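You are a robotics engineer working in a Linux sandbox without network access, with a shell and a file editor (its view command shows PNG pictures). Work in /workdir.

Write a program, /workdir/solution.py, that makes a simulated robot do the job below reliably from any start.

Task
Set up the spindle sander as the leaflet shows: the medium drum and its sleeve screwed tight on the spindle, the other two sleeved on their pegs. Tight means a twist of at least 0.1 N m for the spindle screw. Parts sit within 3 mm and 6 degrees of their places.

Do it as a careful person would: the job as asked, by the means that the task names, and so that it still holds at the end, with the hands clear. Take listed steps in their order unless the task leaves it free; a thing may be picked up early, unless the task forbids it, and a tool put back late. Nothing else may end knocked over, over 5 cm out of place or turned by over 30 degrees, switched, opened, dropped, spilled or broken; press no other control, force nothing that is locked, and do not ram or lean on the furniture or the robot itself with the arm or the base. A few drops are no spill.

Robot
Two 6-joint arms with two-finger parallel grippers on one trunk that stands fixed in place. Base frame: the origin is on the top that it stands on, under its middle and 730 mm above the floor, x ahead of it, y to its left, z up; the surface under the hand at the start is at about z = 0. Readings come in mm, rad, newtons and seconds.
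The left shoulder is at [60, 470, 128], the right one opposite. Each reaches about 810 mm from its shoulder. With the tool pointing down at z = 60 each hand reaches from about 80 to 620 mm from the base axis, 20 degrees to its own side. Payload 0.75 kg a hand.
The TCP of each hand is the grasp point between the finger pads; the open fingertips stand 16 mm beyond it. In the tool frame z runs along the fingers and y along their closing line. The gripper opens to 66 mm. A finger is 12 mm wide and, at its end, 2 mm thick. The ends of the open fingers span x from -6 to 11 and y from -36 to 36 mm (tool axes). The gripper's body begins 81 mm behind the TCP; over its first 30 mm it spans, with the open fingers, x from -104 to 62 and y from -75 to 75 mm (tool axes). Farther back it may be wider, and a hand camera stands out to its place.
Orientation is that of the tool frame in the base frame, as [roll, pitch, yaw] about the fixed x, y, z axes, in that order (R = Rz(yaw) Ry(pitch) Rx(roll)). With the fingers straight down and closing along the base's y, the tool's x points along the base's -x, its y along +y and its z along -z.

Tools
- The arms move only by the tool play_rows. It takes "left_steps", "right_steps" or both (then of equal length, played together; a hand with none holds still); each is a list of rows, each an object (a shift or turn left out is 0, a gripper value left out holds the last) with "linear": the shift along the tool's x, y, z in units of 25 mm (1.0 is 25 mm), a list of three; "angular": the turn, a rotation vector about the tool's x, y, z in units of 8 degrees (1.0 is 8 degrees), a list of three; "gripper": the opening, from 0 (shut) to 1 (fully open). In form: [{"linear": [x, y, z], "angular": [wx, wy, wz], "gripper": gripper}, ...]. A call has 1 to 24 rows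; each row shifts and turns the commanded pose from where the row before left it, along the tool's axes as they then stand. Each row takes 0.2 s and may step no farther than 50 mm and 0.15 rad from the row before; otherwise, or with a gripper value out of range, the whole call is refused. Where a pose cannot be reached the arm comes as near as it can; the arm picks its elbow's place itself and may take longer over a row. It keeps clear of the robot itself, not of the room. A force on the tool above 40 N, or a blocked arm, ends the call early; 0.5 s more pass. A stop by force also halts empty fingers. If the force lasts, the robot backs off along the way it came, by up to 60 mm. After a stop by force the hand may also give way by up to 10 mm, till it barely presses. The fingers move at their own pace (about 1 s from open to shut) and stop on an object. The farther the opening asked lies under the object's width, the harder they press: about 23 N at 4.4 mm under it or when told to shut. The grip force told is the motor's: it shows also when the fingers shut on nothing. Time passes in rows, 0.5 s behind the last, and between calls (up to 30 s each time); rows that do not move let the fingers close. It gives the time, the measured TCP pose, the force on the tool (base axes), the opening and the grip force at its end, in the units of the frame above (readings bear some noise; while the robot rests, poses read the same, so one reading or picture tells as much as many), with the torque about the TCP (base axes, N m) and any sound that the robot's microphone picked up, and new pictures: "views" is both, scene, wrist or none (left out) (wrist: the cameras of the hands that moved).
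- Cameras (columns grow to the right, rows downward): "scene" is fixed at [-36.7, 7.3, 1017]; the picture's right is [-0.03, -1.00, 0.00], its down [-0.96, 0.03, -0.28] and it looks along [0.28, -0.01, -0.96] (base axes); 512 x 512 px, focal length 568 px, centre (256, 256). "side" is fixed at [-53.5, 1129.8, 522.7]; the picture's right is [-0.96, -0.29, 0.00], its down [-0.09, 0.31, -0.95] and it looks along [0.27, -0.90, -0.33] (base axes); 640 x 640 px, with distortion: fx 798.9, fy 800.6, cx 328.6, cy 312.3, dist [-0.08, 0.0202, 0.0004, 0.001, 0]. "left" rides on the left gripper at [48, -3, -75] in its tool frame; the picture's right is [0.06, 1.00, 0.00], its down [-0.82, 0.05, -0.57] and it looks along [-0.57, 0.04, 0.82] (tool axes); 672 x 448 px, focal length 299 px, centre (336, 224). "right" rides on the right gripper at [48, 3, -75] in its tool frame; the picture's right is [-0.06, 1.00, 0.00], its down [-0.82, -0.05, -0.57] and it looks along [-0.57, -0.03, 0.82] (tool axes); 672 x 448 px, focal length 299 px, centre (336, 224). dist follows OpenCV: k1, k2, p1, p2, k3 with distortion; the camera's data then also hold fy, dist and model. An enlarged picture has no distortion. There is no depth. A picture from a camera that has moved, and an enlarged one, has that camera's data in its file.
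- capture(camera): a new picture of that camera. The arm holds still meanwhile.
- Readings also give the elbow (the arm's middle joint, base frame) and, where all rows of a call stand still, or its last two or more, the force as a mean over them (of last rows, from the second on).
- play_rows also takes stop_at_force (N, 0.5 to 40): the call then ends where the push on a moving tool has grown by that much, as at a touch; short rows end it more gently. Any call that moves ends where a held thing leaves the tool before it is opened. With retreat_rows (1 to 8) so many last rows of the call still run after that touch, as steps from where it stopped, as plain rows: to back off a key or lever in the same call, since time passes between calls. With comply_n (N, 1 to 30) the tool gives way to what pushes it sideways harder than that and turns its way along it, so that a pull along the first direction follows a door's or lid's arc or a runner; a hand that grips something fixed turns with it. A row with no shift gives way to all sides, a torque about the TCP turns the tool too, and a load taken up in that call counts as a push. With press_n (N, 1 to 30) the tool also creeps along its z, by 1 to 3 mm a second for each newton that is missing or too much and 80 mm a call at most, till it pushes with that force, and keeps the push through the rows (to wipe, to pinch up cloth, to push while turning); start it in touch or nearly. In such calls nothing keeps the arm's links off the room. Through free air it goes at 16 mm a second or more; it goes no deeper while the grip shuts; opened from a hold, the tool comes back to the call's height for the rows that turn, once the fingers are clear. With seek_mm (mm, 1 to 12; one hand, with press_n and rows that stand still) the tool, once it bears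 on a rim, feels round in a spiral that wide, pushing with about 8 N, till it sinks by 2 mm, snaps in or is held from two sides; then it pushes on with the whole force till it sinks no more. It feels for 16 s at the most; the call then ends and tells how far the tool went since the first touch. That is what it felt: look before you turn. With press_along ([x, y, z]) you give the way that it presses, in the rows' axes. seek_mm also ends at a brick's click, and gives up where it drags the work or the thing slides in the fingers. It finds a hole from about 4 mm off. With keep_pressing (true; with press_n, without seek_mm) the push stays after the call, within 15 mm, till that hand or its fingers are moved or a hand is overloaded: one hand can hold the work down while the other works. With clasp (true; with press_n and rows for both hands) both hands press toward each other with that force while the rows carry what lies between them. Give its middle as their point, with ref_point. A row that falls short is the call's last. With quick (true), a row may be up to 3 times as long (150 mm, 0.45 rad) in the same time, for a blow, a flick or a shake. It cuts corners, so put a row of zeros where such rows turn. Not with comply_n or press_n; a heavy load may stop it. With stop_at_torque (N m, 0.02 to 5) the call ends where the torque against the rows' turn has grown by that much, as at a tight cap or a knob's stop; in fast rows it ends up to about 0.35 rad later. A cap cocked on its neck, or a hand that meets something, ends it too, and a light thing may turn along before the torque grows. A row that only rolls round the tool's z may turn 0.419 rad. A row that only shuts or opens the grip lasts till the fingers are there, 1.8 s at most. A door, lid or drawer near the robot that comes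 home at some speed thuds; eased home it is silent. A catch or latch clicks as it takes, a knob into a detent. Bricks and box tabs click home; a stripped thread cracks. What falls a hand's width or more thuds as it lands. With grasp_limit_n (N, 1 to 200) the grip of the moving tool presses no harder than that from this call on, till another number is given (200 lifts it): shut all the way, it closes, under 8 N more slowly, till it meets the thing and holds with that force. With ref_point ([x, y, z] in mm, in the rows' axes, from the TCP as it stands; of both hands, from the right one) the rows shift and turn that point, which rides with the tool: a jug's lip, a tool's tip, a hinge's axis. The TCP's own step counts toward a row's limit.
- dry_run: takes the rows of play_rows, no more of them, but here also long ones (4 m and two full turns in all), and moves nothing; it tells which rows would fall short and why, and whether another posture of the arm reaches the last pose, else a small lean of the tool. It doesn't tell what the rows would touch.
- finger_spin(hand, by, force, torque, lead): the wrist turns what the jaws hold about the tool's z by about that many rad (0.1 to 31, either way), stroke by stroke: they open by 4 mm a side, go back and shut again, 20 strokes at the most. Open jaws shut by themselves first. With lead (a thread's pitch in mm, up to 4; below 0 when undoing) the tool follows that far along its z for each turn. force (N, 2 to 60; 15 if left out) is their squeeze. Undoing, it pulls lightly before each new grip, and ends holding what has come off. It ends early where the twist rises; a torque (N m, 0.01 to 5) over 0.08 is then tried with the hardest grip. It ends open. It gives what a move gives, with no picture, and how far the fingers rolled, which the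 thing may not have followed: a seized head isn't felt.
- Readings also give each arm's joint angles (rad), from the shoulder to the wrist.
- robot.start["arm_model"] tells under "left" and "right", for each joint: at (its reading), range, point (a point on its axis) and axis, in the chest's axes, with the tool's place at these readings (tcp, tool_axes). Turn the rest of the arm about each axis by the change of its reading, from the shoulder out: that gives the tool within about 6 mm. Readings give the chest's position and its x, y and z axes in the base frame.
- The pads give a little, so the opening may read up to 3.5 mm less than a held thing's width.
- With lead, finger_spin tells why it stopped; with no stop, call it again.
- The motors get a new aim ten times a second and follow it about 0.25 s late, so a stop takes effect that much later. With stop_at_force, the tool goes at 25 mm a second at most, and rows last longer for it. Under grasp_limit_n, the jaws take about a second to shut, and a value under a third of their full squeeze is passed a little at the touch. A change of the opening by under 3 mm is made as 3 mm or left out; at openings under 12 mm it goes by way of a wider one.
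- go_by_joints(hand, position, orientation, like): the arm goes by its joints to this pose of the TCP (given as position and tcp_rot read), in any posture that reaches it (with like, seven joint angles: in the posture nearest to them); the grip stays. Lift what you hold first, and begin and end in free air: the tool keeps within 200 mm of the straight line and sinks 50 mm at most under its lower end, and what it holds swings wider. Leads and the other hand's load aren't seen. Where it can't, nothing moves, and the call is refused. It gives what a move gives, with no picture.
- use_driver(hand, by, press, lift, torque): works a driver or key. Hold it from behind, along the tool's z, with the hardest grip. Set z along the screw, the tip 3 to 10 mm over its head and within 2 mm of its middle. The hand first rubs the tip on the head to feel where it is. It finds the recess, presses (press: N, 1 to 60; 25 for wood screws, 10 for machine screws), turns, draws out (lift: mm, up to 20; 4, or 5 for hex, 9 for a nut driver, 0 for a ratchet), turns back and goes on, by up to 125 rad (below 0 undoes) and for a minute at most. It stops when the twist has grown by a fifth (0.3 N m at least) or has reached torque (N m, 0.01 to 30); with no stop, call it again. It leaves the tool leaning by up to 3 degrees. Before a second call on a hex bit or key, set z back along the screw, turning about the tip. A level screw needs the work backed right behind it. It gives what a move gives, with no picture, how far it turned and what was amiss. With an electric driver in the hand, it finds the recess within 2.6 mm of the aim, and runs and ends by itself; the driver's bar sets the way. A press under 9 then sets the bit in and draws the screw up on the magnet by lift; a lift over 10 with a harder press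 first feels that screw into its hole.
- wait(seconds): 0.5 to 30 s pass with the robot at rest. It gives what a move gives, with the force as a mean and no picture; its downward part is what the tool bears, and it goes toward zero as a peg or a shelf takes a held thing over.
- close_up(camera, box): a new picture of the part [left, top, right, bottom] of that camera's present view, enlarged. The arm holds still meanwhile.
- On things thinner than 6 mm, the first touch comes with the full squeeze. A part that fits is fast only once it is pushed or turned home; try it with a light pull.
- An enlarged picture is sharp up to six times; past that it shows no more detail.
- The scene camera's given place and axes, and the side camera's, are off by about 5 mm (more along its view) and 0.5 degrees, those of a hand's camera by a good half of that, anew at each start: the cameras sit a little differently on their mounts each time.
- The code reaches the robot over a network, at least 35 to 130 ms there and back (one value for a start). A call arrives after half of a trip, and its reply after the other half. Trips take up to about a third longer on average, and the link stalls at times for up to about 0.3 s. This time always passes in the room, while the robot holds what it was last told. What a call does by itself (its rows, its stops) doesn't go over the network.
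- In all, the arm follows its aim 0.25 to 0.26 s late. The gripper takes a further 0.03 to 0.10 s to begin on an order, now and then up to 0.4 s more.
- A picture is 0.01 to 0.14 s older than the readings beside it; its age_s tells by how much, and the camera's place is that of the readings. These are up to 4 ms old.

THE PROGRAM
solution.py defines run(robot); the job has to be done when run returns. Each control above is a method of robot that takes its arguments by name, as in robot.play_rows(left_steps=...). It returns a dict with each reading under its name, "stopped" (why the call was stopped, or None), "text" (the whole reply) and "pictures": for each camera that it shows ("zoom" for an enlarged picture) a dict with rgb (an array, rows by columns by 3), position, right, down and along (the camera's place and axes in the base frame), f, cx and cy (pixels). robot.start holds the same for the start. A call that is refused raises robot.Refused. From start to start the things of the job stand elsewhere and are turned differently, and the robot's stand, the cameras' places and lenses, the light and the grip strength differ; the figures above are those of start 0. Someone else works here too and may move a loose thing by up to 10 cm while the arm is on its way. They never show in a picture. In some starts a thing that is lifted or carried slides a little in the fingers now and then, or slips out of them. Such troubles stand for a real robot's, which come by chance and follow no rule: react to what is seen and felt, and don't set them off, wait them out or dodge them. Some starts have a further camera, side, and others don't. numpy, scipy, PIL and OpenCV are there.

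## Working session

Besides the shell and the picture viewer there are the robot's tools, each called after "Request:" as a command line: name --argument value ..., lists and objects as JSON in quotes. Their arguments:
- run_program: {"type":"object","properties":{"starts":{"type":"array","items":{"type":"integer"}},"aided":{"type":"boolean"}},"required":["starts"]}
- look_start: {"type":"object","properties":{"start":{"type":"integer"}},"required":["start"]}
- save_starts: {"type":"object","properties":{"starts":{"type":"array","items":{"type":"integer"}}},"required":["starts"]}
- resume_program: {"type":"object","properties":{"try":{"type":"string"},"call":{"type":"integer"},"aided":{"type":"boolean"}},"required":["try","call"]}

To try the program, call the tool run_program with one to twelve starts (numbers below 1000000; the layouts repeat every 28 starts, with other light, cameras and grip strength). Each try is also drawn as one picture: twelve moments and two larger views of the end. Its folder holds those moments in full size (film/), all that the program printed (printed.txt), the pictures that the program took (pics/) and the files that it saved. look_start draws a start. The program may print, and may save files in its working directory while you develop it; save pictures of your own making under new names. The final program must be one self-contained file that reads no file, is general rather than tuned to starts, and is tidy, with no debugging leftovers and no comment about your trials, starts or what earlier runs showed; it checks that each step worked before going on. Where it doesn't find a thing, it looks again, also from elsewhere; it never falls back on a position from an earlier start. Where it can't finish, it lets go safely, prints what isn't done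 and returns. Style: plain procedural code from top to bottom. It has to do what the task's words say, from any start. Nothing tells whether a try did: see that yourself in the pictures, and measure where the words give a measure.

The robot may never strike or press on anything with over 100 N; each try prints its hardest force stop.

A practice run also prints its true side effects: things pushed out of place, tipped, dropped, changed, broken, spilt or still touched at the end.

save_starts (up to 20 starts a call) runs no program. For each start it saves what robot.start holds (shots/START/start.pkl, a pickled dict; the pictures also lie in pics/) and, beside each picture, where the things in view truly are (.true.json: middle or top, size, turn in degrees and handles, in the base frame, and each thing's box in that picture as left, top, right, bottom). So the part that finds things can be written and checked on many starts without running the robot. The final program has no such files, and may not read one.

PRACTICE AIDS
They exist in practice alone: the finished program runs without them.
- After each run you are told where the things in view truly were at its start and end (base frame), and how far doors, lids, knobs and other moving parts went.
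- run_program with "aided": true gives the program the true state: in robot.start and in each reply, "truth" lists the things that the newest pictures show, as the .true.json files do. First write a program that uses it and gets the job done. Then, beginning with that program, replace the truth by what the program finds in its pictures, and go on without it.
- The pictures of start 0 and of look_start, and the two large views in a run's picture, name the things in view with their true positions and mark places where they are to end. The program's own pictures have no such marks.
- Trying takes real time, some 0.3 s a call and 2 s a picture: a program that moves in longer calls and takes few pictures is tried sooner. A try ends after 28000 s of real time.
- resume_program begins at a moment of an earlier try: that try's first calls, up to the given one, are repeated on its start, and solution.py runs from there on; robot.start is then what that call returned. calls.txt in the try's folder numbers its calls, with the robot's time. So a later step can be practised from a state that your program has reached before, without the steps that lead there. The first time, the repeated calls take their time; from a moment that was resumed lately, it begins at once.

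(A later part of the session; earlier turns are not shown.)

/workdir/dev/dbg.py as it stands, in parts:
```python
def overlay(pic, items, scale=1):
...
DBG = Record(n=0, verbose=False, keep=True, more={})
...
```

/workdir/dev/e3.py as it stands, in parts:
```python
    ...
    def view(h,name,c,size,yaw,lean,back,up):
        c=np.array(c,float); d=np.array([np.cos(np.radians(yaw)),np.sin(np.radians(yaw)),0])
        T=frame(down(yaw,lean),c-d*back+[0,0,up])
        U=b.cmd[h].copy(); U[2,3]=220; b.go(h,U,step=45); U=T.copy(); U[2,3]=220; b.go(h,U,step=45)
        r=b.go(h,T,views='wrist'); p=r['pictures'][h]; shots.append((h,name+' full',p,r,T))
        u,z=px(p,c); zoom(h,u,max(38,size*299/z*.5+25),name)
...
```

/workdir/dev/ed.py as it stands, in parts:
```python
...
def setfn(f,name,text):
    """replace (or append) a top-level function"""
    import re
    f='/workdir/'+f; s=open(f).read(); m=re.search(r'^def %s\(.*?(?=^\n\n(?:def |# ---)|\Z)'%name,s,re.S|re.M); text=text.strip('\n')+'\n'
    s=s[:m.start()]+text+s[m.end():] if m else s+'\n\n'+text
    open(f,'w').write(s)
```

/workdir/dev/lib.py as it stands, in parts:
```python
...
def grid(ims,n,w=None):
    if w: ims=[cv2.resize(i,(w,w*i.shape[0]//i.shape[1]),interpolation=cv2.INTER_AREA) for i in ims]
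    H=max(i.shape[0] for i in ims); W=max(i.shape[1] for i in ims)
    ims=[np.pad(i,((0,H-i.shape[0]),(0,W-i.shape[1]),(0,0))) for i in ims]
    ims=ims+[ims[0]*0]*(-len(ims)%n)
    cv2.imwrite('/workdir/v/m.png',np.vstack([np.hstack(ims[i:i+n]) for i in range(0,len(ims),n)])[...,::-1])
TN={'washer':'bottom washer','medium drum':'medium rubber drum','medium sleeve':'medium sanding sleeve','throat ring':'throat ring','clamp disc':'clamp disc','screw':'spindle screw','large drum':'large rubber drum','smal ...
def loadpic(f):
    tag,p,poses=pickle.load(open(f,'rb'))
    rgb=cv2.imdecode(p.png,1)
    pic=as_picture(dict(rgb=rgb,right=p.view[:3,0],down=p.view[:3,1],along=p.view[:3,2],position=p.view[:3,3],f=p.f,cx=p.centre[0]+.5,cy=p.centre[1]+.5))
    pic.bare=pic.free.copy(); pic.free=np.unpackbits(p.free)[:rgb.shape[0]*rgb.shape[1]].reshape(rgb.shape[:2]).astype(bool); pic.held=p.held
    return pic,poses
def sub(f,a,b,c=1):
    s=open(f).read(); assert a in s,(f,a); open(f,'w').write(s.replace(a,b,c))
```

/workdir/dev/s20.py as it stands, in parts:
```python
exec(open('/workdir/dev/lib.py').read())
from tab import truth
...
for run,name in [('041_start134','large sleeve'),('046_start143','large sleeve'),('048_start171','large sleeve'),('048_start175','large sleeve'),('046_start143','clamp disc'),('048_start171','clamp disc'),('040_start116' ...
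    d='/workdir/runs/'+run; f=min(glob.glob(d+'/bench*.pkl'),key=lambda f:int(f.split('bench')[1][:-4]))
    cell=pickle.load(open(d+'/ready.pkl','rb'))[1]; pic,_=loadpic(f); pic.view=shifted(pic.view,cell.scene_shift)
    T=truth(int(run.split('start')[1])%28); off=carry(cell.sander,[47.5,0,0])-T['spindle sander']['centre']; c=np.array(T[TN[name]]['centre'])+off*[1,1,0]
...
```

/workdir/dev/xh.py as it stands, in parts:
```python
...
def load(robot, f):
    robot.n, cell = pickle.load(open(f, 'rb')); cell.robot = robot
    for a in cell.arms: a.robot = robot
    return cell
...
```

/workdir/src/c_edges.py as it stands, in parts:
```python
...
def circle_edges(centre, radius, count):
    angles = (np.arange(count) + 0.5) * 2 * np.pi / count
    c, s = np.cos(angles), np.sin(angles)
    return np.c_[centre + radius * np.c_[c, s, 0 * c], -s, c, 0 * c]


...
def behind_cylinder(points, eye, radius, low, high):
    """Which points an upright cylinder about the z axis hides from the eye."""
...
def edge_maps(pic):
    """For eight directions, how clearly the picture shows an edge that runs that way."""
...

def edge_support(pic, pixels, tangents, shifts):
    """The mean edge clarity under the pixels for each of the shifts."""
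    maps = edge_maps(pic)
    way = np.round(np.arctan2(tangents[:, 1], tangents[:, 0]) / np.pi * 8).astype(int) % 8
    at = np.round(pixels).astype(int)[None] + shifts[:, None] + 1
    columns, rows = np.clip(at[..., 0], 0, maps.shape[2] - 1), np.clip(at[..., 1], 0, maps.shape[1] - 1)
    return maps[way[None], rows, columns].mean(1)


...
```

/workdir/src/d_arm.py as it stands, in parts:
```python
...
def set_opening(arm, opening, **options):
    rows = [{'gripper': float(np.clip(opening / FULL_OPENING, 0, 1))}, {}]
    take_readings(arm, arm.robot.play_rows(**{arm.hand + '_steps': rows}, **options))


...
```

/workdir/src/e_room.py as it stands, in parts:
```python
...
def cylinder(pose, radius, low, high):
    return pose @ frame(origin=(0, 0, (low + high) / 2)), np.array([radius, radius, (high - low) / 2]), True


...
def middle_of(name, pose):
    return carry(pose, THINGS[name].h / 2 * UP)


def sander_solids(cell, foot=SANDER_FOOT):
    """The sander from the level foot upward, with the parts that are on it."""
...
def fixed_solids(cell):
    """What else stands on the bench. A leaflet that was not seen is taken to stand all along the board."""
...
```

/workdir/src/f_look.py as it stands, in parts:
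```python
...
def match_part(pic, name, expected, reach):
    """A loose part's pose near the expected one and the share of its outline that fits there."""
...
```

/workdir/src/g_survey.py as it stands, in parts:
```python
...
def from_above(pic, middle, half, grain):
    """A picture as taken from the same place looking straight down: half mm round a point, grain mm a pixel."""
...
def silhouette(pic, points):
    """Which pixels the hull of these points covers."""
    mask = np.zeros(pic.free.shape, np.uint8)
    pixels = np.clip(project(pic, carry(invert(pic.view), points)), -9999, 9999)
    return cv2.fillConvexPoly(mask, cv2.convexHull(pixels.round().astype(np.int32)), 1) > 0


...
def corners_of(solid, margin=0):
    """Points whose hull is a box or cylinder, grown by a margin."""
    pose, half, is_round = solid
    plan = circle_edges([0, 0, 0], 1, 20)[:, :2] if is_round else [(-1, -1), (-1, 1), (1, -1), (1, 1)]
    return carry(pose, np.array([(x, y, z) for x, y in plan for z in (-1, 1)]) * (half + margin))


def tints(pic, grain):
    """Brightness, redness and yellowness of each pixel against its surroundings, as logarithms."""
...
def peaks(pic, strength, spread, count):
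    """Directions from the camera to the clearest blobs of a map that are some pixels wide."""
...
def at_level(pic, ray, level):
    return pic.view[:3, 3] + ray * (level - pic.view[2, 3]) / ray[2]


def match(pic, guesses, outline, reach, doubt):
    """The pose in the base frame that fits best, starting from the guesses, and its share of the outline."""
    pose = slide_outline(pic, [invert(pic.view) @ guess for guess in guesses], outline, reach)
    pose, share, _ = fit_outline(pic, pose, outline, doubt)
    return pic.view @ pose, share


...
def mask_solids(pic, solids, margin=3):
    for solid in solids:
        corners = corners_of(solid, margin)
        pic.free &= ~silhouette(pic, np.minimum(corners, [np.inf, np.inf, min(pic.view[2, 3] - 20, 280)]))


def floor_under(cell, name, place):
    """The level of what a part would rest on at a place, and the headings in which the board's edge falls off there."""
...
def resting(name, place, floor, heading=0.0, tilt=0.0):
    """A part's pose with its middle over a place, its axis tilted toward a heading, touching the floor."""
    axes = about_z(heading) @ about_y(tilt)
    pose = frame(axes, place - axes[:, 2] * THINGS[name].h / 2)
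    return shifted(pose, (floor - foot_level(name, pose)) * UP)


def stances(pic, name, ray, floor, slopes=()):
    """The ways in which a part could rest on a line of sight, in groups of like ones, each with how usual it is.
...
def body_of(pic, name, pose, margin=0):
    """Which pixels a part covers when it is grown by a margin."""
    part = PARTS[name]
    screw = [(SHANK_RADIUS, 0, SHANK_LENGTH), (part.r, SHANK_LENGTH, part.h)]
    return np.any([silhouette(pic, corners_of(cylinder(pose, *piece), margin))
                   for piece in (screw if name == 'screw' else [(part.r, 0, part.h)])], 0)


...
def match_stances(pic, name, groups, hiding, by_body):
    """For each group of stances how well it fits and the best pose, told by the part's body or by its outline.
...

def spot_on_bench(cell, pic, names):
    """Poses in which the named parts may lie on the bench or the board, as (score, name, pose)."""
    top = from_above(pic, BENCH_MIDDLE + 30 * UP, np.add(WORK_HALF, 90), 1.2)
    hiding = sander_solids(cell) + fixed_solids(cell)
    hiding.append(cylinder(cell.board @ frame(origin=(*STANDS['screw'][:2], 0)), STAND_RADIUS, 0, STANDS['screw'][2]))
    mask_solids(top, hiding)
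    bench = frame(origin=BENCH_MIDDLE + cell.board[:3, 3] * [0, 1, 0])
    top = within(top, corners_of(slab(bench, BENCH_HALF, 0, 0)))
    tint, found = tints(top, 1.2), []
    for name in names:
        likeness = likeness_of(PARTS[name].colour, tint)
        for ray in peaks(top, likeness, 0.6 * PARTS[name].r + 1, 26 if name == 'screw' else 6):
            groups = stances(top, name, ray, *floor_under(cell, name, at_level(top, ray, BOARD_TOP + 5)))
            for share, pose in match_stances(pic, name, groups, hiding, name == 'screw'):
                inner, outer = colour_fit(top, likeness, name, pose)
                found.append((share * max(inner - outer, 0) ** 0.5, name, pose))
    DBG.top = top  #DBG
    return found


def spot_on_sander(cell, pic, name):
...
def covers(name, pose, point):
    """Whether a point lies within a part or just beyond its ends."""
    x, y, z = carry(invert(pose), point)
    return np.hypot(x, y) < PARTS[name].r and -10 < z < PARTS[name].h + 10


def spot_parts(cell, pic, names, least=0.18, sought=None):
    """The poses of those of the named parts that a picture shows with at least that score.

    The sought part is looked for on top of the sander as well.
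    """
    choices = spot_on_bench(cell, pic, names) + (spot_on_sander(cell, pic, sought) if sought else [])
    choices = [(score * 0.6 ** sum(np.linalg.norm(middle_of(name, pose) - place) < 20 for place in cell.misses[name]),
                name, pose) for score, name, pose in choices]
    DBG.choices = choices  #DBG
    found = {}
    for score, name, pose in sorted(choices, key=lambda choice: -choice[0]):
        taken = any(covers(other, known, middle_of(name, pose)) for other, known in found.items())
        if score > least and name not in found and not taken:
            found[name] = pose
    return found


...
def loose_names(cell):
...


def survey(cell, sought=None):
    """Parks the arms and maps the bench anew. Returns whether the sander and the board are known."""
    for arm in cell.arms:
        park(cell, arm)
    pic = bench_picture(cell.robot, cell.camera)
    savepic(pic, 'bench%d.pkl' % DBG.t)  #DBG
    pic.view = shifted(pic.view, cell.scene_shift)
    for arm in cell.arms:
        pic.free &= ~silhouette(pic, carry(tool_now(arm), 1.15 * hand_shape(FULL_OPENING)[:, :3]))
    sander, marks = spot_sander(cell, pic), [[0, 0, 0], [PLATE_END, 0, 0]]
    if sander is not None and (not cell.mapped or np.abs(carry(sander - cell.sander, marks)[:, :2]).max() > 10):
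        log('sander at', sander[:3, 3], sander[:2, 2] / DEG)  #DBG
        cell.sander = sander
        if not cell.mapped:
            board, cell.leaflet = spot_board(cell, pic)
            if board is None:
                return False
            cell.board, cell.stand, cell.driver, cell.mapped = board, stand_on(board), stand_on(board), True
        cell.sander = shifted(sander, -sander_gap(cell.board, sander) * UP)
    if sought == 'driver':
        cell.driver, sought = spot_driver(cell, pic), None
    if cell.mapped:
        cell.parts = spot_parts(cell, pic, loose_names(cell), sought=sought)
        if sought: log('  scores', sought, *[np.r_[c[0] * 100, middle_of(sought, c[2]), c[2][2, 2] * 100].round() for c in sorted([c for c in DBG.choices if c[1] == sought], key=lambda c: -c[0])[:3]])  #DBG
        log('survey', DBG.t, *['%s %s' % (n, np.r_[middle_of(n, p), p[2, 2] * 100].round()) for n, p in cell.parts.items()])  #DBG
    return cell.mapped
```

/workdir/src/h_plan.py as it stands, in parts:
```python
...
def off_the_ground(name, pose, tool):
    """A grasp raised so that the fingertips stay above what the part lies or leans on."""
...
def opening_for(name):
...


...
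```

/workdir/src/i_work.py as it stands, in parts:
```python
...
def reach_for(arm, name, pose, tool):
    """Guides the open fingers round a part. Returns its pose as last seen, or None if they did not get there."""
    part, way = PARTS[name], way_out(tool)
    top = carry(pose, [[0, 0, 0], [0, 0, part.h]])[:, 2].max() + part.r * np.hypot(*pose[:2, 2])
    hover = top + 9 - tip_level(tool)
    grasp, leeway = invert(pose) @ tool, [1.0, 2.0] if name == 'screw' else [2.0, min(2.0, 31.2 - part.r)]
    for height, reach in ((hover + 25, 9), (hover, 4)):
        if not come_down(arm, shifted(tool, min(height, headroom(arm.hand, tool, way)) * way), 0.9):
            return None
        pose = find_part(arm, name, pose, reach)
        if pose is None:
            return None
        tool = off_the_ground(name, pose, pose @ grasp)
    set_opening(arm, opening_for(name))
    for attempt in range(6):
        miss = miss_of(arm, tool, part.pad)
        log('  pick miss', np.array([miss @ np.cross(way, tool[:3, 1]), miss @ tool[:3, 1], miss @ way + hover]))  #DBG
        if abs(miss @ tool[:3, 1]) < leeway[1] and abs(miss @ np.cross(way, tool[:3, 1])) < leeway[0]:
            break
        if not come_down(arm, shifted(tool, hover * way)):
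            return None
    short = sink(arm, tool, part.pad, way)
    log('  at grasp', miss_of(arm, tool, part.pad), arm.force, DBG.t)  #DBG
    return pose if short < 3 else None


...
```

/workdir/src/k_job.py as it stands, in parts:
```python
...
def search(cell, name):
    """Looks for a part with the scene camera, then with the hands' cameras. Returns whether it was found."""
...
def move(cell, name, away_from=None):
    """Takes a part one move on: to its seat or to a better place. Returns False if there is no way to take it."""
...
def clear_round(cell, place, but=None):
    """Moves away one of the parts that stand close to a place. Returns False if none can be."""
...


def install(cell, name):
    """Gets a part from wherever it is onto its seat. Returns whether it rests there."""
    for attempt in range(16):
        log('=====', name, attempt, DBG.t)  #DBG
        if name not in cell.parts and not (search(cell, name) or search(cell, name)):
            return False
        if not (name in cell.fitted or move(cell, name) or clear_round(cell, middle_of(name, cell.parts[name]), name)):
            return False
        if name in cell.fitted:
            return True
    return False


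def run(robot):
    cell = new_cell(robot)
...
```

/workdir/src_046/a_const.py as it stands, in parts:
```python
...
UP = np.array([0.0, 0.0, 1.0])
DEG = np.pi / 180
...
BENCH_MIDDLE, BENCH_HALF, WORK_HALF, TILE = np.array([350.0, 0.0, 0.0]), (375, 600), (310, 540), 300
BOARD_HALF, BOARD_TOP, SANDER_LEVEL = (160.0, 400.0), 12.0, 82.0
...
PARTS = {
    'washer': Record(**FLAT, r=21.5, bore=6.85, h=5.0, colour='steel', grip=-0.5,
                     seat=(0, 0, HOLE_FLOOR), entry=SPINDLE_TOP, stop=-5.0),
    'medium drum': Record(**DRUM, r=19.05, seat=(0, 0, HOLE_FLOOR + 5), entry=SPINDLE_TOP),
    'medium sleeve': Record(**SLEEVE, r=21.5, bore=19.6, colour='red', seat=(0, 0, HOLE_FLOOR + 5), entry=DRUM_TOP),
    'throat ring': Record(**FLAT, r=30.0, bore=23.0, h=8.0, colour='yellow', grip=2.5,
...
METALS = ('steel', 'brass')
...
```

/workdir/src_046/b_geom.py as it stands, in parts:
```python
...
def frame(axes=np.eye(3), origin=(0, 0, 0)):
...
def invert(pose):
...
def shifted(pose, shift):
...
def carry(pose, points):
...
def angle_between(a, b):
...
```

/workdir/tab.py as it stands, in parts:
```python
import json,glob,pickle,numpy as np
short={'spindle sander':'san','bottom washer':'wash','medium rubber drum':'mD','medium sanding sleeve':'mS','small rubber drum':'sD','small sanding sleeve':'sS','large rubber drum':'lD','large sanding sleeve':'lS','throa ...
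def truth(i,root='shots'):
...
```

```bash
cd /workdir && cat > dev/s21.py <<'E'
exec(open('/workdir/dev/lib.py').read())
from tab import truth
import os
def log(*a): pass
def rim_rays(pic, name, count):
    part=PARTS[name]
    scale=pic.f/(pic.view[2,3]-BOARD_TOP-part.h)
    edges=np.vstack([circle_edges([0,0,0],r*scale,int(12+3*r)) for r in (part.r-part.rim/2,part.bore)])
    half=int(part.r*scale)+2
    kernels=np.zeros((8,2*half+1,2*half+1),np.float32)
    way=np.round(np.arctan2(edges[:,4],edges[:,3])/np.pi*8).astype(int)%8
    np.add.at(kernels,(way,*(np.round(edges[:,1::-1]).astype(int)+half).T),1/len(edges))
    support=sum(cv2.filter2D(layer,-1,kernel) for layer,kernel in zip(edge_maps(pic),kernels))[1:-1,1:-1]
    return peaks(pic,support,1.5,count)
runs=sorted(d for d in glob.glob('/workdir/runs/04[0-8]*') if os.path.exists(d+'/ready.pkl') and glob.glob(d+'/bench*.pkl'))
k,n=int(sys.argv[1]),int(sys.argv[2])
for d in runs[k::n]:
    f=min(glob.glob(d+'/bench*.pkl'),key=lambda f:int(f.split('bench')[1][:-4]))
    if int(f.split('bench')[1][:-4])>30: continue
    cell=pickle.load(open(d+'/ready.pkl','rb'))[1]; pic,_=loadpic(f); pic.view=shifted(pic.view,cell.scene_shift)
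    T=truth(int(d.split('start')[1])%28); off=carry(cell.sander,[47.5,0,0])-T['spindle sander']['centre']
    top = from_above(pic, BENCH_MIDDLE + 30 * UP, np.add(WORK_HALF, 90), 1.2)
    hiding = sander_solids(cell) + fixed_solids(cell); mask_solids(top,hiding); tint=tints(top,1.2)
    o=[]; extra=''
    for name in PARTS:
        if name=='screw': continue
        c=np.array(T[TN[name]]['centre'])+off*[1,1,0]; res=[]
        for rank,ray in enumerate(rim_rays(top,name,4)):
            place=at_level(top,ray,BOARD_TOP+PARTS[name].h); floor=floor_under(cell,name,place)[0]
            pose=resting(name,at_level(top,ray,floor+PARTS[name].h),floor)
            (share,pose),=match_stances(pic,name,[(1,[pose])],hiding,False)
            good=np.linalg.norm(middle_of(name,pose)-c)<16
            res.append((good,share,rank))
            if good and name in ('large sleeve','clamp disc') and share>.5:
                part=PARTS[name]; inner=body_of(top,name,pose,-.6)&~np.all([silhouette(top, corners_of(cylinder(pose, part.bore+1, z, z))) for z in (0, part.h)], 0)
                extra+=' %s'%np.median(tint[inner],0) if inner.any() else ''
        g=max([r for r in res if r[0]],default=(0,0,9)); b=max([r[1] for r in res if not r[0]],default=0)
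        o.append('%2d/%2d%s'%(g[1]*100,b*100,'L' if T[TN[name]]['tilt']>10 and T[TN[name]]['tilt']<170 else g[2] or ' '))
    print(d[-3:],*o,extra,flush=True)
E
(python3 dev/s21.py 0 4 > /tmp/a0.txt & python3 dev/s21.py 1 4 > /tmp/a1.txt; wait); cat /tmp/a0.txt /tmp/a1.txt
```

```text
113 56/57  100/37  100/452 79/36  74/48  100/49  100/293 97/471 100/363  [-0.25  0.08  0.55] [-0.56  0.11  0.21] [-0.57  0.11  0.21]
122 85/64  93/54  96/503 89/37  35/50L 82/45  93/313 94/41  100/41   [-0.73  0.14  0.26]
126 59/46  100/442 93/38  52/41  55/39L 100/553 100/32  84/41  99/403  [ 0.26 -0.03  0.48] [-0.37  0.09  0.16]
130 50/47  98/42  99/383 92/37  62/45  99/453 100/26  94/45  99/45   [-0.24  0.05  0.52] [-0.31  0.09  0.22]
134 62/50   0/40L 96/421 87/50  65/36  89/473  0/44L 96/45  89/371  [ 0.68 -0.14  0.29] [-0.49  0.12  0.2 ]
138 67/46  97/55  98/421 76/43  34/38  91/45  93/41  91/42  96/591  [-0.4   0.12  0.25]
141 63/59  98/39  100/471 75/46  76/43  100/57  100/38  97/451 100/43   [-0.22  0.08  0.53] [-0.51  0.12  0.22]
147 52/52  97/53  95/403 81/42  63/47  89/57  100/461 90/421 92/52   [0.25 0.04 0.51] [-0.64  0.17  0.31]
144 53/59  97/34  96/39  93/32  73/46  89/33  97/37  82/34  99/50   [ 0.59 -0.09  0.29] [-0.58  0.13  0.29]
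150 60/47  99/37  99/40  80/36  48/31L 100/463 100/27  93/49  95/342  [-0.5   0.12  0.22] [-0.5   0.12  0.22]
154 53/51  92/431 93/36  55/31  55/40L 93/53  95/36  95/42  99/413  [0.18 0.03 0.58] [-0.37  0.1   0.2 ]
169 79/54  86/35  97/513 78/34  56/44  100/45  99/47  95/38  95/44   [0.23 0.03 0.48] [-0.51  0.13  0.22]
173 63/54  89/57  93/551 87/39  70/43  89/49   0/46L 94/461 95/45   [ 0.16 -0.    0.43] [-0.76  0.15  0.26] [-0.76  0.15  0.26]
177 53/49  99/363 100/401 73/35  79/38  100/58   0/31L 94/43  100/37   [-0.27  0.09  0.54] [-0.29  0.05  0.18]
116 60/51  100/49  100/52  86/43  46/45  98/64  100/37  95/472 97/502  [-0.54  0.12  0.21] [-0.54  0.12  0.21]
123 54/42  99/473 99/451 78/40  68/38  98/483 96/37  98/412 98/50   [-0.11  0.08  0.55] [-0.46  0.11  0.21] [-0.46  0.11  0.21]
127 61/42  83/412 98/432 72/31  60/29  89/53  92/25  96/42  100/44   [0.18 0.03 0.49] [-0.63  0.13  0.23] [-0.63  0.13  0.23]
131 57/52  84/51  91/40  68/34  62/38  77/50  100/37  88/38  100/43   [-0.15  0.08  0.52] [-0.42  0.1   0.21]
135 61/46  100/413 98/531 85/38  77/27  97/52  100/29  97/44  100/442  [-0.27  0.03  0.46] [-0.54  0.13  0.24]
139 64/47  90/48  97/502 57/31  64/38  93/55  100/46  89/42  100/50   [0.06 0.06 0.47] [-0.71  0.16  0.3 ]
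143 66/54  98/39  98/391 93/45  66/49  93/54  94/31  92/51  99/44   [ 0.7  -0.18 -0.22] [-0.94  0.17  0.38]
140 53/61  98/44  99/52  77/31  76/44  100/50  97/36  96/40  100/40   [-0.24  0.1   0.56] [-0.3   0.09  0.18]
146 56/60  98/48  97/432 77/39  64/48  99/393 99/47  96/41  99/48   [0.12 0.03 0.5 ] [-0.34  0.09  0.19]
151 59/39  98/44  100/44  90/35  69/33  98/52  100/36  97/44  100/42   [-0.16  0.09  0.54] [-0.33  0.1   0.17]
157 56/55  99/39  99/44  94/40  53/43L 98/512  0/41L 95/44  100/45   [-0.27  0.12  0.67] [-0.63  0.18  0.3 ]
170 63/43  71/393  0/41L 51/37  63/32  82/662 100/36  93/43  100/48   [-0.    0.07  0.49] [-0.45  0.1   0.21] [-0.45  0.1   0.21]
174 60/46  85/43  94/411 82/33  72/45  80/32  100/40  80/44  85/41   [0.25 0.02 0.51] [-0.67  0.15  0.3 ] [-0.72  0.15  0.31]
178 73/61  91/583 96/522 85/35  45/34L 91/52  93/44  94/50  95/48   [-0.53  0.13  0.21]
```

```bash
cd /workdir && cat > dev/s22.py <<'E'
exec(open('/workdir/dev/lib.py').read())
import re,os
def log(*a): pass
old=part_edges
def make(limit):
    def new(name,eye):
        e=old(name,eye); p=PARTS[name]
        if p.colour in METALS and name!='screw':
            level = p.h if eye[2] > 0 else 0
            face = circle_edges([0, 0, level], p.r - p.rim, 56)
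            s=face[:, :2] @ eye[:2]
            e=np.vstack([e,face[(s<=p.r**2)&(s>p.r**2-limit*p.r*abs(eye[2]-level))]])
        return e
    return new
cases=[]
for d in sorted(glob.glob('/workdir/runs/04[0-8]*')):
    if not os.path.exists(d+'/log.txt'): continue
    drop=False
    for l in open(d+'/log.txt'):
        if l.startswith('====='): drop=not re.search(r' 0 [\d.]+$',l.strip()) and '171' not in d
        m=re.match(r'  part (washer|clamp disc) (\d+) ([\d.]+) \[(.*?)\] \[(.*?)\] \[(.*?)\]',l)
        if m and not drop and float(m[3])>.4 and os.path.exists('%s/d%03d.pkl'%(d,int(m[2]))):
            mid,ax=np.array(m[4].split(),float),np.array(m[6].split(),float)
            if ax[2]>.97 and mid[2]<30: cases.append((d,m[1],int(m[2]),mid,float(m[3])))
k=int(sys.argv[1]); name=['washer','clamp disc'][k]; z0=[22.5,16.5][k]
cases=[c for c in cases if c[1]==name]
print(name,len(cases),'logged dz pct',np.percentile([c[3][2]-z0 for c in cases],[0,2,10,50,90,98,100]))
cases=sorted(cases,key=lambda c:-abs(c[3][2]-z0)); cases=cases[:15]+cases[15::4]
R=[]
for d,_,n,mid,sh in cases:
    pic,_=loadpic('%s/d%03d.pkl'%(d,n)); eye=pic.view[:3,3]; c=at_level(pic,mid-eye,z0)+[1.5,-1,0]
    exp=frame(origin=c-PARTS[name].h/2*UP); r=[]
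    for part_edges in (old,make(.3),make(.6)):
        pose,share=match_part(pic,name,exp,12); r+=[middle_of(name,pose)[2]-z0,share]
    R.append(r)
    if len(R)<=8: print(d[-7:],n,np.array(r),round(eye[2]),round(angle_between(eye-mid,UP)/DEG))
R=np.array(R); print('rms',np.sqrt((R[:,::2]**2).mean(0)),'max',np.abs(R[:,::2]).max(0),'share',R[:,1::2].mean(0),R[:,1::2].min(0))
E
(python3 dev/s22.py 0 > /tmp/a0.txt 2>&1 & python3 dev/s22.py 1 > /tmp/a1.txt 2>&1; wait); cat /tmp/a0.txt /tmp/a1.txt
```

```text
washer 160 logged dz pct [-3.6  -3.07 -1.84  0.88  3.78  4.69  5.31]
tart151 12 [5.18 0.78 5.16 0.73 5.34 0.67] 135 35
tart133 13 [5.26 0.84 5.26 0.76 5.27 0.67] 132 23
tart133 12 [5.15 0.81 5.15 0.71 5.16 0.64] 156 17
tart135 13 [4.73 1.   4.73 0.62 4.73 0.62] 140 5
tart151 13 [4.49 0.79 4.6  0.74 4.6  0.71] 115 42
tart179 14 [4.56 0.8  4.56 0.77 4.57 0.74] 109 43
tart133 11 [4.18 0.76 4.26 0.65 4.25 0.62] 212 13
tart123 13 [4.28 0.82 4.28 0.77 4.29 0.74] 107 44
rms [2.82 2.82 2.83] max [5.26 5.26 5.34] share [0.79 0.71 0.64] [0.67 0.58 0.48]
clamp disc 133 logged dz pct [-10.11  -7.77  -1.65   0.65   2.88   6.67   6.78]
tart171 61 [ 0.79  0.99 -0.07  0.99 -0.07  0.99] 217 6
tart171 67 [-9.77  0.84  0.14  0.97  0.14  0.97] 214 6
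tart127 56 [-7.78  0.86  2.34  0.96  2.34  0.96] 224 6
tart120 56 [-1.13  1.   -1.6   0.95 -1.6   0.95] 142 1
tart124 53 [-7.04  0.78  2.81  0.97  2.81  0.97] 217 5
tart135 66 [6.78 0.79 6.69 0.76 6.68 0.74] 190 28
tart135 67 [6.69 0.82 6.66 0.76 6.57 0.76] 196 28
tart135 68 [6.8  0.79 6.71 0.75 6.64 0.76] 141 29
rms [3.6  2.88 2.81] max [9.77 6.71 6.68] share [0.88 0.86 0.86] [0.72 0.71 0.71]
```

```bash
cd /workdir && cp -r src src_048 && cat > dev/e1.py <<'E'
exec(open('/workdir/dev/ed.py').read())
sub('src/c_edges.py','''        face = circle_edges([0, 0, level], p.r - p.rim, 56)
        edges += [face[face[:, :2] @ eye[:2] > p.r ** 2], circle_edges([0, 0, level], p.bore + p.mouth, 16)]
''','''        face = circle_edges([0, 0, level], p.r - p.rim, 56)
        if name == 'washer' or np.hypot(*eye[:2]) > 0.22 * abs(eye[2]):
            face = face[face[:, :2] @ eye[:2] > p.r ** 2]
        edges += [face, circle_edges([0, 0, level], p.bore + p.mouth, 16)]
''')
sub('src/c_edges.py','''def edge_support(pic, pixels, tangents, shifts):
    """The mean edge clarity under the pixels for each of the shifts."""
    maps = edge_maps(pic)
    way = np.round(np.arctan2(tangents[:, 1], tangents[:, 0]) / np.pi * 8).astype(int) % 8
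''','''def ways_of(tangents):
    """Which of the eight directions each tangent runs in."""
    return np.round(np.arctan2(tangents[:, 1], tangents[:, 0]) / np.pi * 8).astype(int) % 8


def edge_support(pic, pixels, tangents, shifts):
    """The mean edge clarity under the pixels for each of the shifts."""
    maps = edge_maps(pic)
''')
sub('src/c_edges.py','return maps[way[None], rows, columns].mean(1)','return maps[ways_of(tangents)[None], rows, columns].mean(1)')
sub('src/g_survey.py','''def spot_on_bench(cell, pic, names):
''','''def upright_guesses(cell, top, name):
    """Poses in which a part may stand on the board, told by the circles of its top in a view from above."""
    part = PARTS[name]
    scale = top.f / max(top.view[2, 3] - BOARD_TOP - part.h, 50)
    edges = np.vstack([circle_edges([0, 0, 0], radius * scale, int(12 + 3 * radius)) for radius in (part.r, part.bore)])
    half = int(part.r * scale) + 2
    kernels = np.zeros((8, 2 * half + 1, 2 * half + 1), np.float32)
    np.add.at(kernels, (ways_of(edges[:, 3:]), *(np.round(edges[:, 1::-1]).astype(int) + half).T), 1)
    support = sum(cv2.filter2D(layer, -1, kernel) for layer, kernel in zip(edge_maps(top), kernels))
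    rays = peaks(top, support[1:-1, 1:-1], 1.5, 3)
    floors = [floor_under(cell, name, at_level(top, ray, BOARD_TOP + part.h))[0] for ray in rays]
    return [resting(name, at_level(top, ray, floor + part.h), floor) for ray, floor in zip(rays, floors)]


def spot_on_bench(cell, pic, names):
''')
sub('src/g_survey.py','''                found.append((share * max(inner - outer, 0) ** 0.5, name, pose))
''','''                found.append((share * max(inner - outer, 0) ** 0.5, name, pose))
        for guess in [] if name == 'screw' else upright_guesses(cell, top, name):
            share, pose = match_stances(pic, name, [(1, [guess])], hiding, False)[0]
            found.append((share - 0.45, name, pose))
''')
sub('src/g_survey.py','''        cell.parts = spot_parts(cell, pic, loose_names(cell), sought=sought)
''','''        cell.parts.update(spot_parts(cell, pic, loose_names(cell), sought=sought))
''')
sub('src/i_work.py','''    grasp, leeway = invert(pose) @ tool, [1.0, 2.0] if name == 'screw' else [2.0, min(2.0, 31.2 - part.r)]
''','''    grasp, leeway = invert(pose) @ tool, [1.0, 2.0] if name == 'screw' else [2.0, min(2.0, 31.2 - part.r)]
    set_opening(arm, opening_for(name))
''')
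sub('src/i_work.py','''        tool = off_the_ground(name, pose, pose @ grasp)
    set_opening(arm, opening_for(name))
''','''        tool = off_the_ground(name, pose, pose @ grasp)
''')
E
python3 dev/e1.py; grep -n "survey(" src/*.py; cat > dev/s23.py <<'E'
exec(open('/workdir/dev/lib.py').read())
from tab import truth
import os,time
def log(*a): pass
runs=sorted(d for d in glob.glob('/workdir/runs/0[45]*') if os.path.exists(d+'/ready.pkl') and glob.glob(d+'/bench*.pkl'))
k,n=int(sys.argv[1]),int(sys.argv[2])
for d in runs[k::n]:
    f=min(glob.glob(d+'/bench*.pkl'),key=lambda f:int(f.split('bench')[1][:-4]))
    if int(f.split('bench')[1][:-4])>30: continue
    cell=pickle.load(open(d+'/ready.pkl','rb'))[1]; pic,_=loadpic(f); pic.view=shifted(pic.view,cell.scene_shift)
    T=truth(int(d.split('start')[1])%28); off=carry(cell.sander,[47.5,0,0])-T['spindle sander']['centre']
    t=time.time(); found=spot_parts(cell,pic,list(PARTS)); o=[]
    for n_ in PARTS:
        c=np.array(T[TN[n_]]['centre'])+off*[1,1,0]; tl=min(T[TN[n_]]['tilt'],180-T[TN[n_]]['tilt'])
        isgood=lambda p: np.linalg.norm(middle_of(n_,p)-c)<16 and abs(np.arccos(min(abs(p[2,2]),1))/DEG-tl)<16
        g=max([s for s,m,p in DBG.choices if m==n_ and isgood(p)],default=0); b=max([s for s,m,p in DBG.choices if m==n_ and np.linalg.norm(middle_of(n_,p)-c)>30],default=0)
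        o.append('%s%2d/%2d'%('' if n_ in found and isgood(found[n_]) else '!!'+n_,g*100,b*100))
    print(d[-3:],*o,round(time.time()-t),flush=True)
E
(timeout 560 python3 dev/s23.py 0 2 > /tmp/a0.txt 2>&1 & timeout 560 python3 dev/s23.py 1 2 > /tmp/a1.txt 2>&1; wait); cat /tmp/a0.txt /tmp/a1.txt
```

```text
src/g_survey.py:352:def survey(cell, sought=None):
src/j_driver.py:149:            survey(cell, 'driver')
src/k_job.py:27:    survey(cell, name)
src/k_job.py:74:            survey(cell)
src/k_job.py:103:        ready = cell.mapped or any(survey(cell) and calibrate(cell) for attempt in range(3))
113 50/23 74/24 85/ 0 69/ 1 59/ 7 57/10 81/23 74/22 79/ 2 85/-8 11
118 50/21 70/20 87/-11 76/ 3 !!clamp disc47/ 9 60/11 76/20 65/22 74/ 3 78/ 2 10
122 66/22 64/23 73/ 5 56/ 6 56/18 45/ 4 67/18 63/27 66/ 3 77/25 11
124 53/29 76/23 62/ 3 47/ 8 45/13 52/26 65/21 52/20 50/ 8 62/-4 14
126 53/24 68/29 74/-6 46/ 3 48/ 6 54/24 83/24 75/25 54/-3 83/11 15
128 48/24 66/27 62/-13 37/ 4 57/16 55/ 7 74/22 58/23 50/ 7 61/13 15
130 47/23 72/18 86/-6 84/ 5 53/ 7 46/ 5 67/24 59/25 67/ 4 82/ 0 13
132 59/29 68/22 83/ 1 78/ 3 42/13 58/ 4 74/27 63/23 76/ 1 77/15 14
134 52/17 69/25 74/-12 67/ 5 33/ 7 41/15 68/32 65/39 51/10 55/ 9 16
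136 43/27 64/26 63/ 2 59/ 1 63/14 56/33 65/22 58/25 48/12 72/ 7 16
138 55/23 70/24 71/-9 59/ 1 30/ 8 47/13 74/24 64/22 59/ 6 63/14 15
141 56/21 67/21 86/ 2 66/ 2 61/ 9 52/ 5 74/23 68/25 79/ 0 82/-1 10
144 !!washer37/38 57/19 !!medium sleeve54/26 78/-15 41/ 8 61/ 9 67/20 60/19 73/12 78/18 11
147 45/26 67/18 75/-4 64/ 2 55/ 9 53/13 71/17 55/20 56/ 9 68/ 7 12
141 56/21 68/20 85/-3 65/ 2 62/ 9 53/ 5 74/23 69/23 80/ 0 81/-13 10
144 !!washer36/38 58/18 !!medium sleeve54/26 78/-16 41/ 7 60/ 9 67/19 60/18 72/13 78/19 12
147 45/28 68/16 76/-4 66/ 2 54/ 9 52/14 72/17 55/20 55/ 8 68/ 6 13
150 55/20 69/23 84/-8 62/ 3 50/ 7 48/32 75/19 70/24 73/ 2 79/23 11
152 63/21 70/31 82/ 0 74/ 3 60/15 55/11 77/25 67/28 52/ 7 70/14 11
154 48/22 56/21 76/-8 45/ 5 !!clamp disc41/ 8 53/ 8 70/23 61/24 73/-2 77/-3 10
160 46/34 54/28 71/15 55/ 8 57/20 58/ 3 64/21 53/20 67/ 6 76/25 11
169 63/22 66/24 72/ 6 56/ 2 55/18 55/ 8 74/26 66/25 67/ 3 68/ 0 12
171 48/22 66/20 65/-7 75/-5 28/13 51/10 71/18 54/21 50/ 9 71/ 5 14
173 47/22 67/23 48/10 63/ 2 61/16 50/ 9 70/26 70/28 70/ 9 69/ 7 14
175 53/18 !!medium drum54/36 84/ 3 80/ 2 68/ 7 48/27 60/19 59/26 51/ 8 72/ 5 14
177 50/25 70/35 86/-4 65/ 1 59/ 8 49/18 76/17 59/19 57/ 4 81/-9 12
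179 54/20 72/22 86/-6 62/ 2 63/ 7 55/ 4 66/16 60/19 76/ 0 84/-2 11
116 55/26 71/29 83/ 7 74/ 4 49/ 9 60/ 5 74/22 66/25 71/ 0 76/ 5 12
120 60/27 70/30 86/ 4 56/ 2 55/ 8 61/28 77/18 68/23 70/14 69/ 0 14
123 49/22 72/24 89/ 0 68/ 2 58/ 7 53/ 6 77/21 68/22 77/ 6 83/ 4 10
125 51/20 69/19 89/-2 78/ 2 60/ 9 51/ 5 69/18 63/27 82/-4 81/-25 13
127 52/25 59/27 86/-13 61/ 2 52/ 6 54/16 66/20 55/19 81/-2 81/-5 14
129 53/22 59/28 88/-6 74/ 4 45/ 9 55/10 72/19 66/23 78/ 0 83/-5 14
131 55/20 59/23 81/-16 62/ 2 51/ 7 47/12 74/18 60/21 69/-6 84/28 12
133 52/25 77/25 78/-10 62/ 1 63/ 6 62/ 9 79/20 73/20 69/10 74/ 0 13
135 44/11 31/21 82/-11 74/ 7 62/ 7 51/12 62/14 57/20 83/ 0 75/ 6 15
137 55/21 64/26 70/ 0 41/ 2 45/ 8 59/10 77/24 73/26 63/ 6 65/10 13
139 50/17 64/28 61/ 4 34/ 3 54/16 51/ 9 66/25 57/29 63/ 9 73/ 5 15
140 50/23 68/24 83/ 2 68/ 1 56/ 8 48/15 76/20 63/20 66/-5 78/-13 11
143 56/22 63/22 70/-5 68/ 4 21/11 48/ 7 69/20 55/20 47/ 8 54/ 5 14
146 47/21 70/27 85/-7 70/ 4 54/10 60/11 73/21 59/25 64/-3 80/22 11
140 50/22 68/25 82/ 7 73/ 1 56/ 8 49/13 76/20 63/20 67/-4 78/-12 11
143 56/23 64/24 70/-4 69/ 8 22/12 47/ 8 70/20 55/23 48/12 54/ 5 14
146 49/22 70/28 85/-5 70/ 4 55/ 9 60/12 74/21 59/23 64/-3 79/23 12
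148 54/26 65/25 61/ 1 60/ 4 56/16 56/14 71/22 59/33 49/14 59/24 13
151 54/22 78/21 85/ 0 78/ 2 53/ 7 57/ 8 74/20 73/25 69/ 0 84/15 11
153 57/21 70/24 89/-4 74/ 2 56/ 7 50/ 4 69/16 66/25 83/-3 78/-5 10
157 52/24 72/35 88/ 0 83/ 3 48/ 7 57/14 73/22 64/24 72/ 4 81/ 0 12
168 58/21 67/19 75/15 68/ 2 48/14 52/ 6 69/19 62/20 66/ 5 74/-10 12
170 57/30 45/21 44/10 41/ 4 55/11 47/ 8 56/21 70/21 69/ 3 78/ 2 13
172 49/25 68/21 83/ 2 81/ 2 60/ 8 55/ 2 72/22 63/23 78/-1 78/19 11
174 45/24 64/22 60/-3 61/ 5 66/13 58/ 4 65/17 59/26 46/ 8 60/11 12
176 54/23 66/21 66/ 0 42/ 4 55/17 53/15 69/21 60/25 55/ 7 65/13 13
178 61/19 69/22 78/ 7 65/ 6 49/15 43/13 77/26 69/22 66/ 5 75/ 3 14
```

```bash
cd /workdir && cat > dev/s24.py <<'E'
exec(open('/workdir/dev/lib.py').read())
from tab import truth
def log(*a): pass
ims=[]
for run,names in [('046_start144',['washer','medium sleeve']),('048_start175',['medium drum']),('047_start154',['clamp disc'])]:
    d='/workdir/runs/'+run; f=min(glob.glob(d+'/bench*.pkl'),key=lambda f:int(f.split('bench')[1][:-4]))
    cell=pickle.load(open(d+'/ready.pkl','rb'))[1]; pic,_=loadpic(f); pic.view=shifted(pic.view,cell.scene_shift)
    T=truth(int(run.split('start')[1])%28); off=carry(cell.sander,[47.5,0,0])-T['spindle sander']['centre']
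    for name in names:
        c=np.array(T[TN[name]]['centre'])+off*[1,1,0]
        ch=sorted(spot_on_bench(cell,pic,[name]),key=lambda c:-c[0])[:3]
        print(run,name,c.round(),T[TN[name]]['tilt'],[(round(s,2),middle_of(name,p).round(),round(np.arccos(abs(p[2,2]))/DEG)) for s,_,p in ch])
        p=ch[0][2]; v=from_above(pic,middle_of(name,p),80,0.5); v.rgb=np.clip(v.image,0,255).astype(np.uint8); ims.append(overlay(v,[(invert(v.view)@p,lambda e:part_edges(name,e),True)]))
grid(ims,4)
E
python3 dev/s24.py
```

```text
046_start144 washer [397. 196.  23.] 0 [(np.float64(0.39), array([284., 221.,  14.]), 0), (np.float64(0.37), array([401., 197.,  22.]), 0), (np.float64(0.31), array([399., 196.,  26.]), 5)]
046_start144 medium sleeve [505. 364.  47.] 0 [(np.float64(0.55), array([516., 371.,  34.]), 0), (np.float64(0.54), array([515., 370.,  38.]), 2), (0.52, array([510., 367.,  47.]), 0)]
048_start175 medium drum [473. 389.  47.] 0 [(np.float64(0.6), array([480., 398.,  35.]), 0), (0.54, array([475., 391.,  47.]), 0), (np.float64(0.46), array([478., 395.,  40.]), 1)]
047_start154 clamp disc [ 219. -151.   14.] 37 [(np.float64(0.5), array([ 220., -152.,    9.]), 20), (np.float64(0.43), array([ 218., -152.,    4.]), 0), (np.float64(0.42), array([ 221., -152.,   10.]), 37)]
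```

View /workdir/v/m.png

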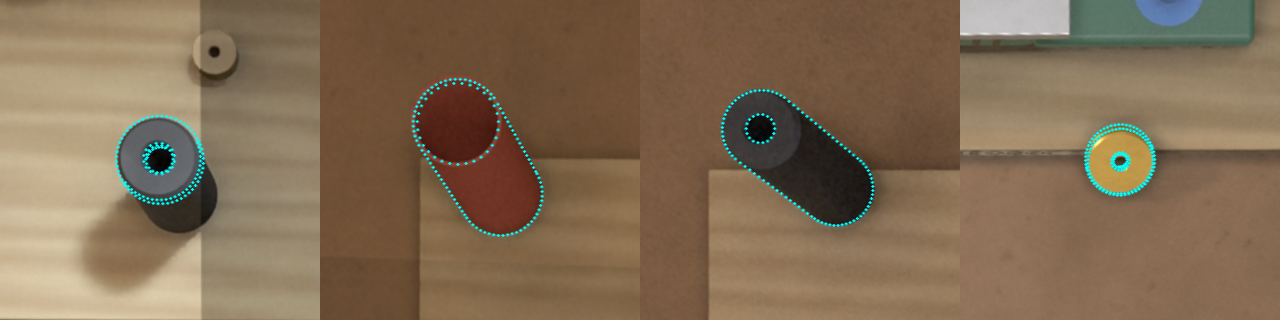

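```bash
cd /workdir && grep -n "covers(" src/*.py && cat > dev/e2.py <<'E'
exec(open('/workdir/dev/ed.py').read())
sub('src/g_survey.py','''            groups = stances(top, name, ray, *floor_under(cell, name, at_level(top, ray, BOARD_TOP + 5)))
''','''            place = at_level(top, ray, BOARD_TOP + (30 if PARTS[name].h > 30 else 5))
            groups = stances(top, name, ray, *floor_under(cell, name, place))
''')
setfn('src/g_survey.py','covers','''def covers(pic, name, pose, point):
    """Whether a point lies within a part, just beyond its ends or behind it."""
    point, eye = carry(invert(pose), [point, pic.view[:3, 3]])
    return behind_cylinder(point[None], eye, PARTS[name].r, -10, PARTS[name].h + 10)[0]
''')
sub('src/g_survey.py','any(covers(other, known,','any(covers(pic, other, known,')
setfn('src/k_job.py','install','''def install(cell, name):
    """Gets a part from wherever it is onto its seat. Returns whether it rests there."""
    dead_ends = 0
    for attempt in range(18):
        log('=====', name, attempt, DBG.t)  #DBG
        if name not in cell.parts and not (search(cell, name) or search(cell, name)):
            break
        if not (name in cell.fitted or move(cell, name) or clear_round(cell, middle_of(name, cell.parts[name]), name)):
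            dead_ends += 1
            del cell.parts[name]
        if name in cell.fitted or dead_ends > 3:
            break
    return name in cell.fitted
''')
E
python3 dev/e2.py; cat src/b_geom.py | sed -n 1,100p
```

```text
src/g_survey.py:309:def covers(name, pose, point):
src/g_survey.py:326:        taken = any(covers(other, known, middle_of(name, pose)) for other, known in found.items())


# ---------------------------------------------------------------- poses and kinematics

def turn(vector):
    return cv2.Rodrigues(np.asarray(vector, float))[0]


def turn_vector(matrix):
    return Rotation.from_matrix(matrix).as_rotvec()


def frame(axes=np.eye(3), origin=(0, 0, 0)):
    pose = np.eye(4)
    pose[:3, :3], pose[:3, 3] = axes, origin
    return pose


def invert(pose):
    return frame(pose[:3, :3].T, -pose[:3, :3].T @ pose[:3, 3])


def nudge(step):
    """The pose of a small shift and turn, given as six numbers."""
    return frame(turn(step[3:6]), step[:3])


def shifted(pose, shift):
    return frame(pose[:3, :3], pose[:3, 3] + shift)


def carry(pose, points):
    return np.asarray(points, float) @ pose[:3, :3].T + pose[:3, 3]


def unit(vector):
    return vector / (np.linalg.norm(vector, axis=-1, keepdims=True) + 1e-12)


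def angle_between(a, b):
    return np.arccos(np.clip(unit(a) @ unit(b), -1, 1))


def swing(a, b):
    """The shortest turn that takes direction a to direction b."""
    return turn(unit(np.cross(a, b) + [1e-9, 0, 0]) * angle_between(a, b))


def about_z(angle):
    c, s = np.cos(angle), np.sin(angle)
    return np.array([[c, -s, 0], [s, c, 0], [0, 0, 1]])


def about_y(angle):
    c, s = np.cos(angle), np.sin(angle)
    return np.array([[c, 0, s], [0, 1, 0], [-s, 0, c]])


def pointing_down(heading, lean=0.0):
    """Tool axes with the camera looking toward the heading and the fingers leaning the same way."""
    return about_z(heading) @ about_y(np.pi - lean)


def elbow_of(hand, q):
    return SHOULDER[hand] + about_z(-SIDE[hand] * q[0]) @ about_y(q[1] + ELBOW_BEND) @ (UPPER_ARM * UP)


def tool_of(hand, q):
    s = -SIDE[hand]
    forearm = about_z(s * q[0]) @ about_y(q[1] + q[2])
    axes = forearm @ about_z(s * q[3]) @ about_y(q[4]) @ about_z(s * q[5])
    return frame(axes, elbow_of(hand, q) + FOREARM * forearm[:, 2] + HAND_LENGTH * axes[:, 2])


def joints_of(hand, tool):
    """Joint angles for a tool pose, elbow up; the arm is stretched toward a pose that is too far."""
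    s = -SIDE[hand]
    wrist = tool[:3, 3] - HAND_LENGTH * tool[:3, 2] - SHOULDER[hand]
    span = np.clip(np.linalg.norm(wrist), 50, UPPER_ARM + FOREARM - 1e-6)
    heading = np.arctan2(wrist[1], wrist[0])
    upper = np.arctan2(np.hypot(wrist[0], wrist[1]), wrist[2]) - np.arccos(
        (UPPER_ARM ** 2 + span ** 2 - FOREARM ** 2) / (2 * UPPER_ARM * span))
    bend = np.arccos((span ** 2 - UPPER_ARM ** 2 - FOREARM ** 2) / (2 * UPPER_ARM * FOREARM))
    m = (about_z(heading) @ about_y(upper + bend)).T @ tool[:3, :3]
    return np.array([s * heading, upper - ELBOW_BEND, bend + ELBOW_BEND, s * np.arctan2(m[1, 2], m[0, 2]),
                     np.arccos(np.clip(m[2, 2], -1, 1)), s * np.arctan2(m[2, 1], -m[2, 0])])


def wrist_reach(q):
    """How far the wrist is from the shoulder's upright axis, near which the arm cannot follow a straight way."""
    return UPPER_ARM * np.sin(q[1] + ELBOW_BEND) + FOREARM * np.sin(q[1] + q[2])


def joint_room(q):
    """How far the joint nearest to its limit is from it."""
    return min((q - JOINT_LOW).min(), (JOINT_HIGH - q).min())


def heading_from(hand, point):
    return np.arctan2(point[1] - SHOULDER[hand][1], point[0] - SHOULDER[hand][0])
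```

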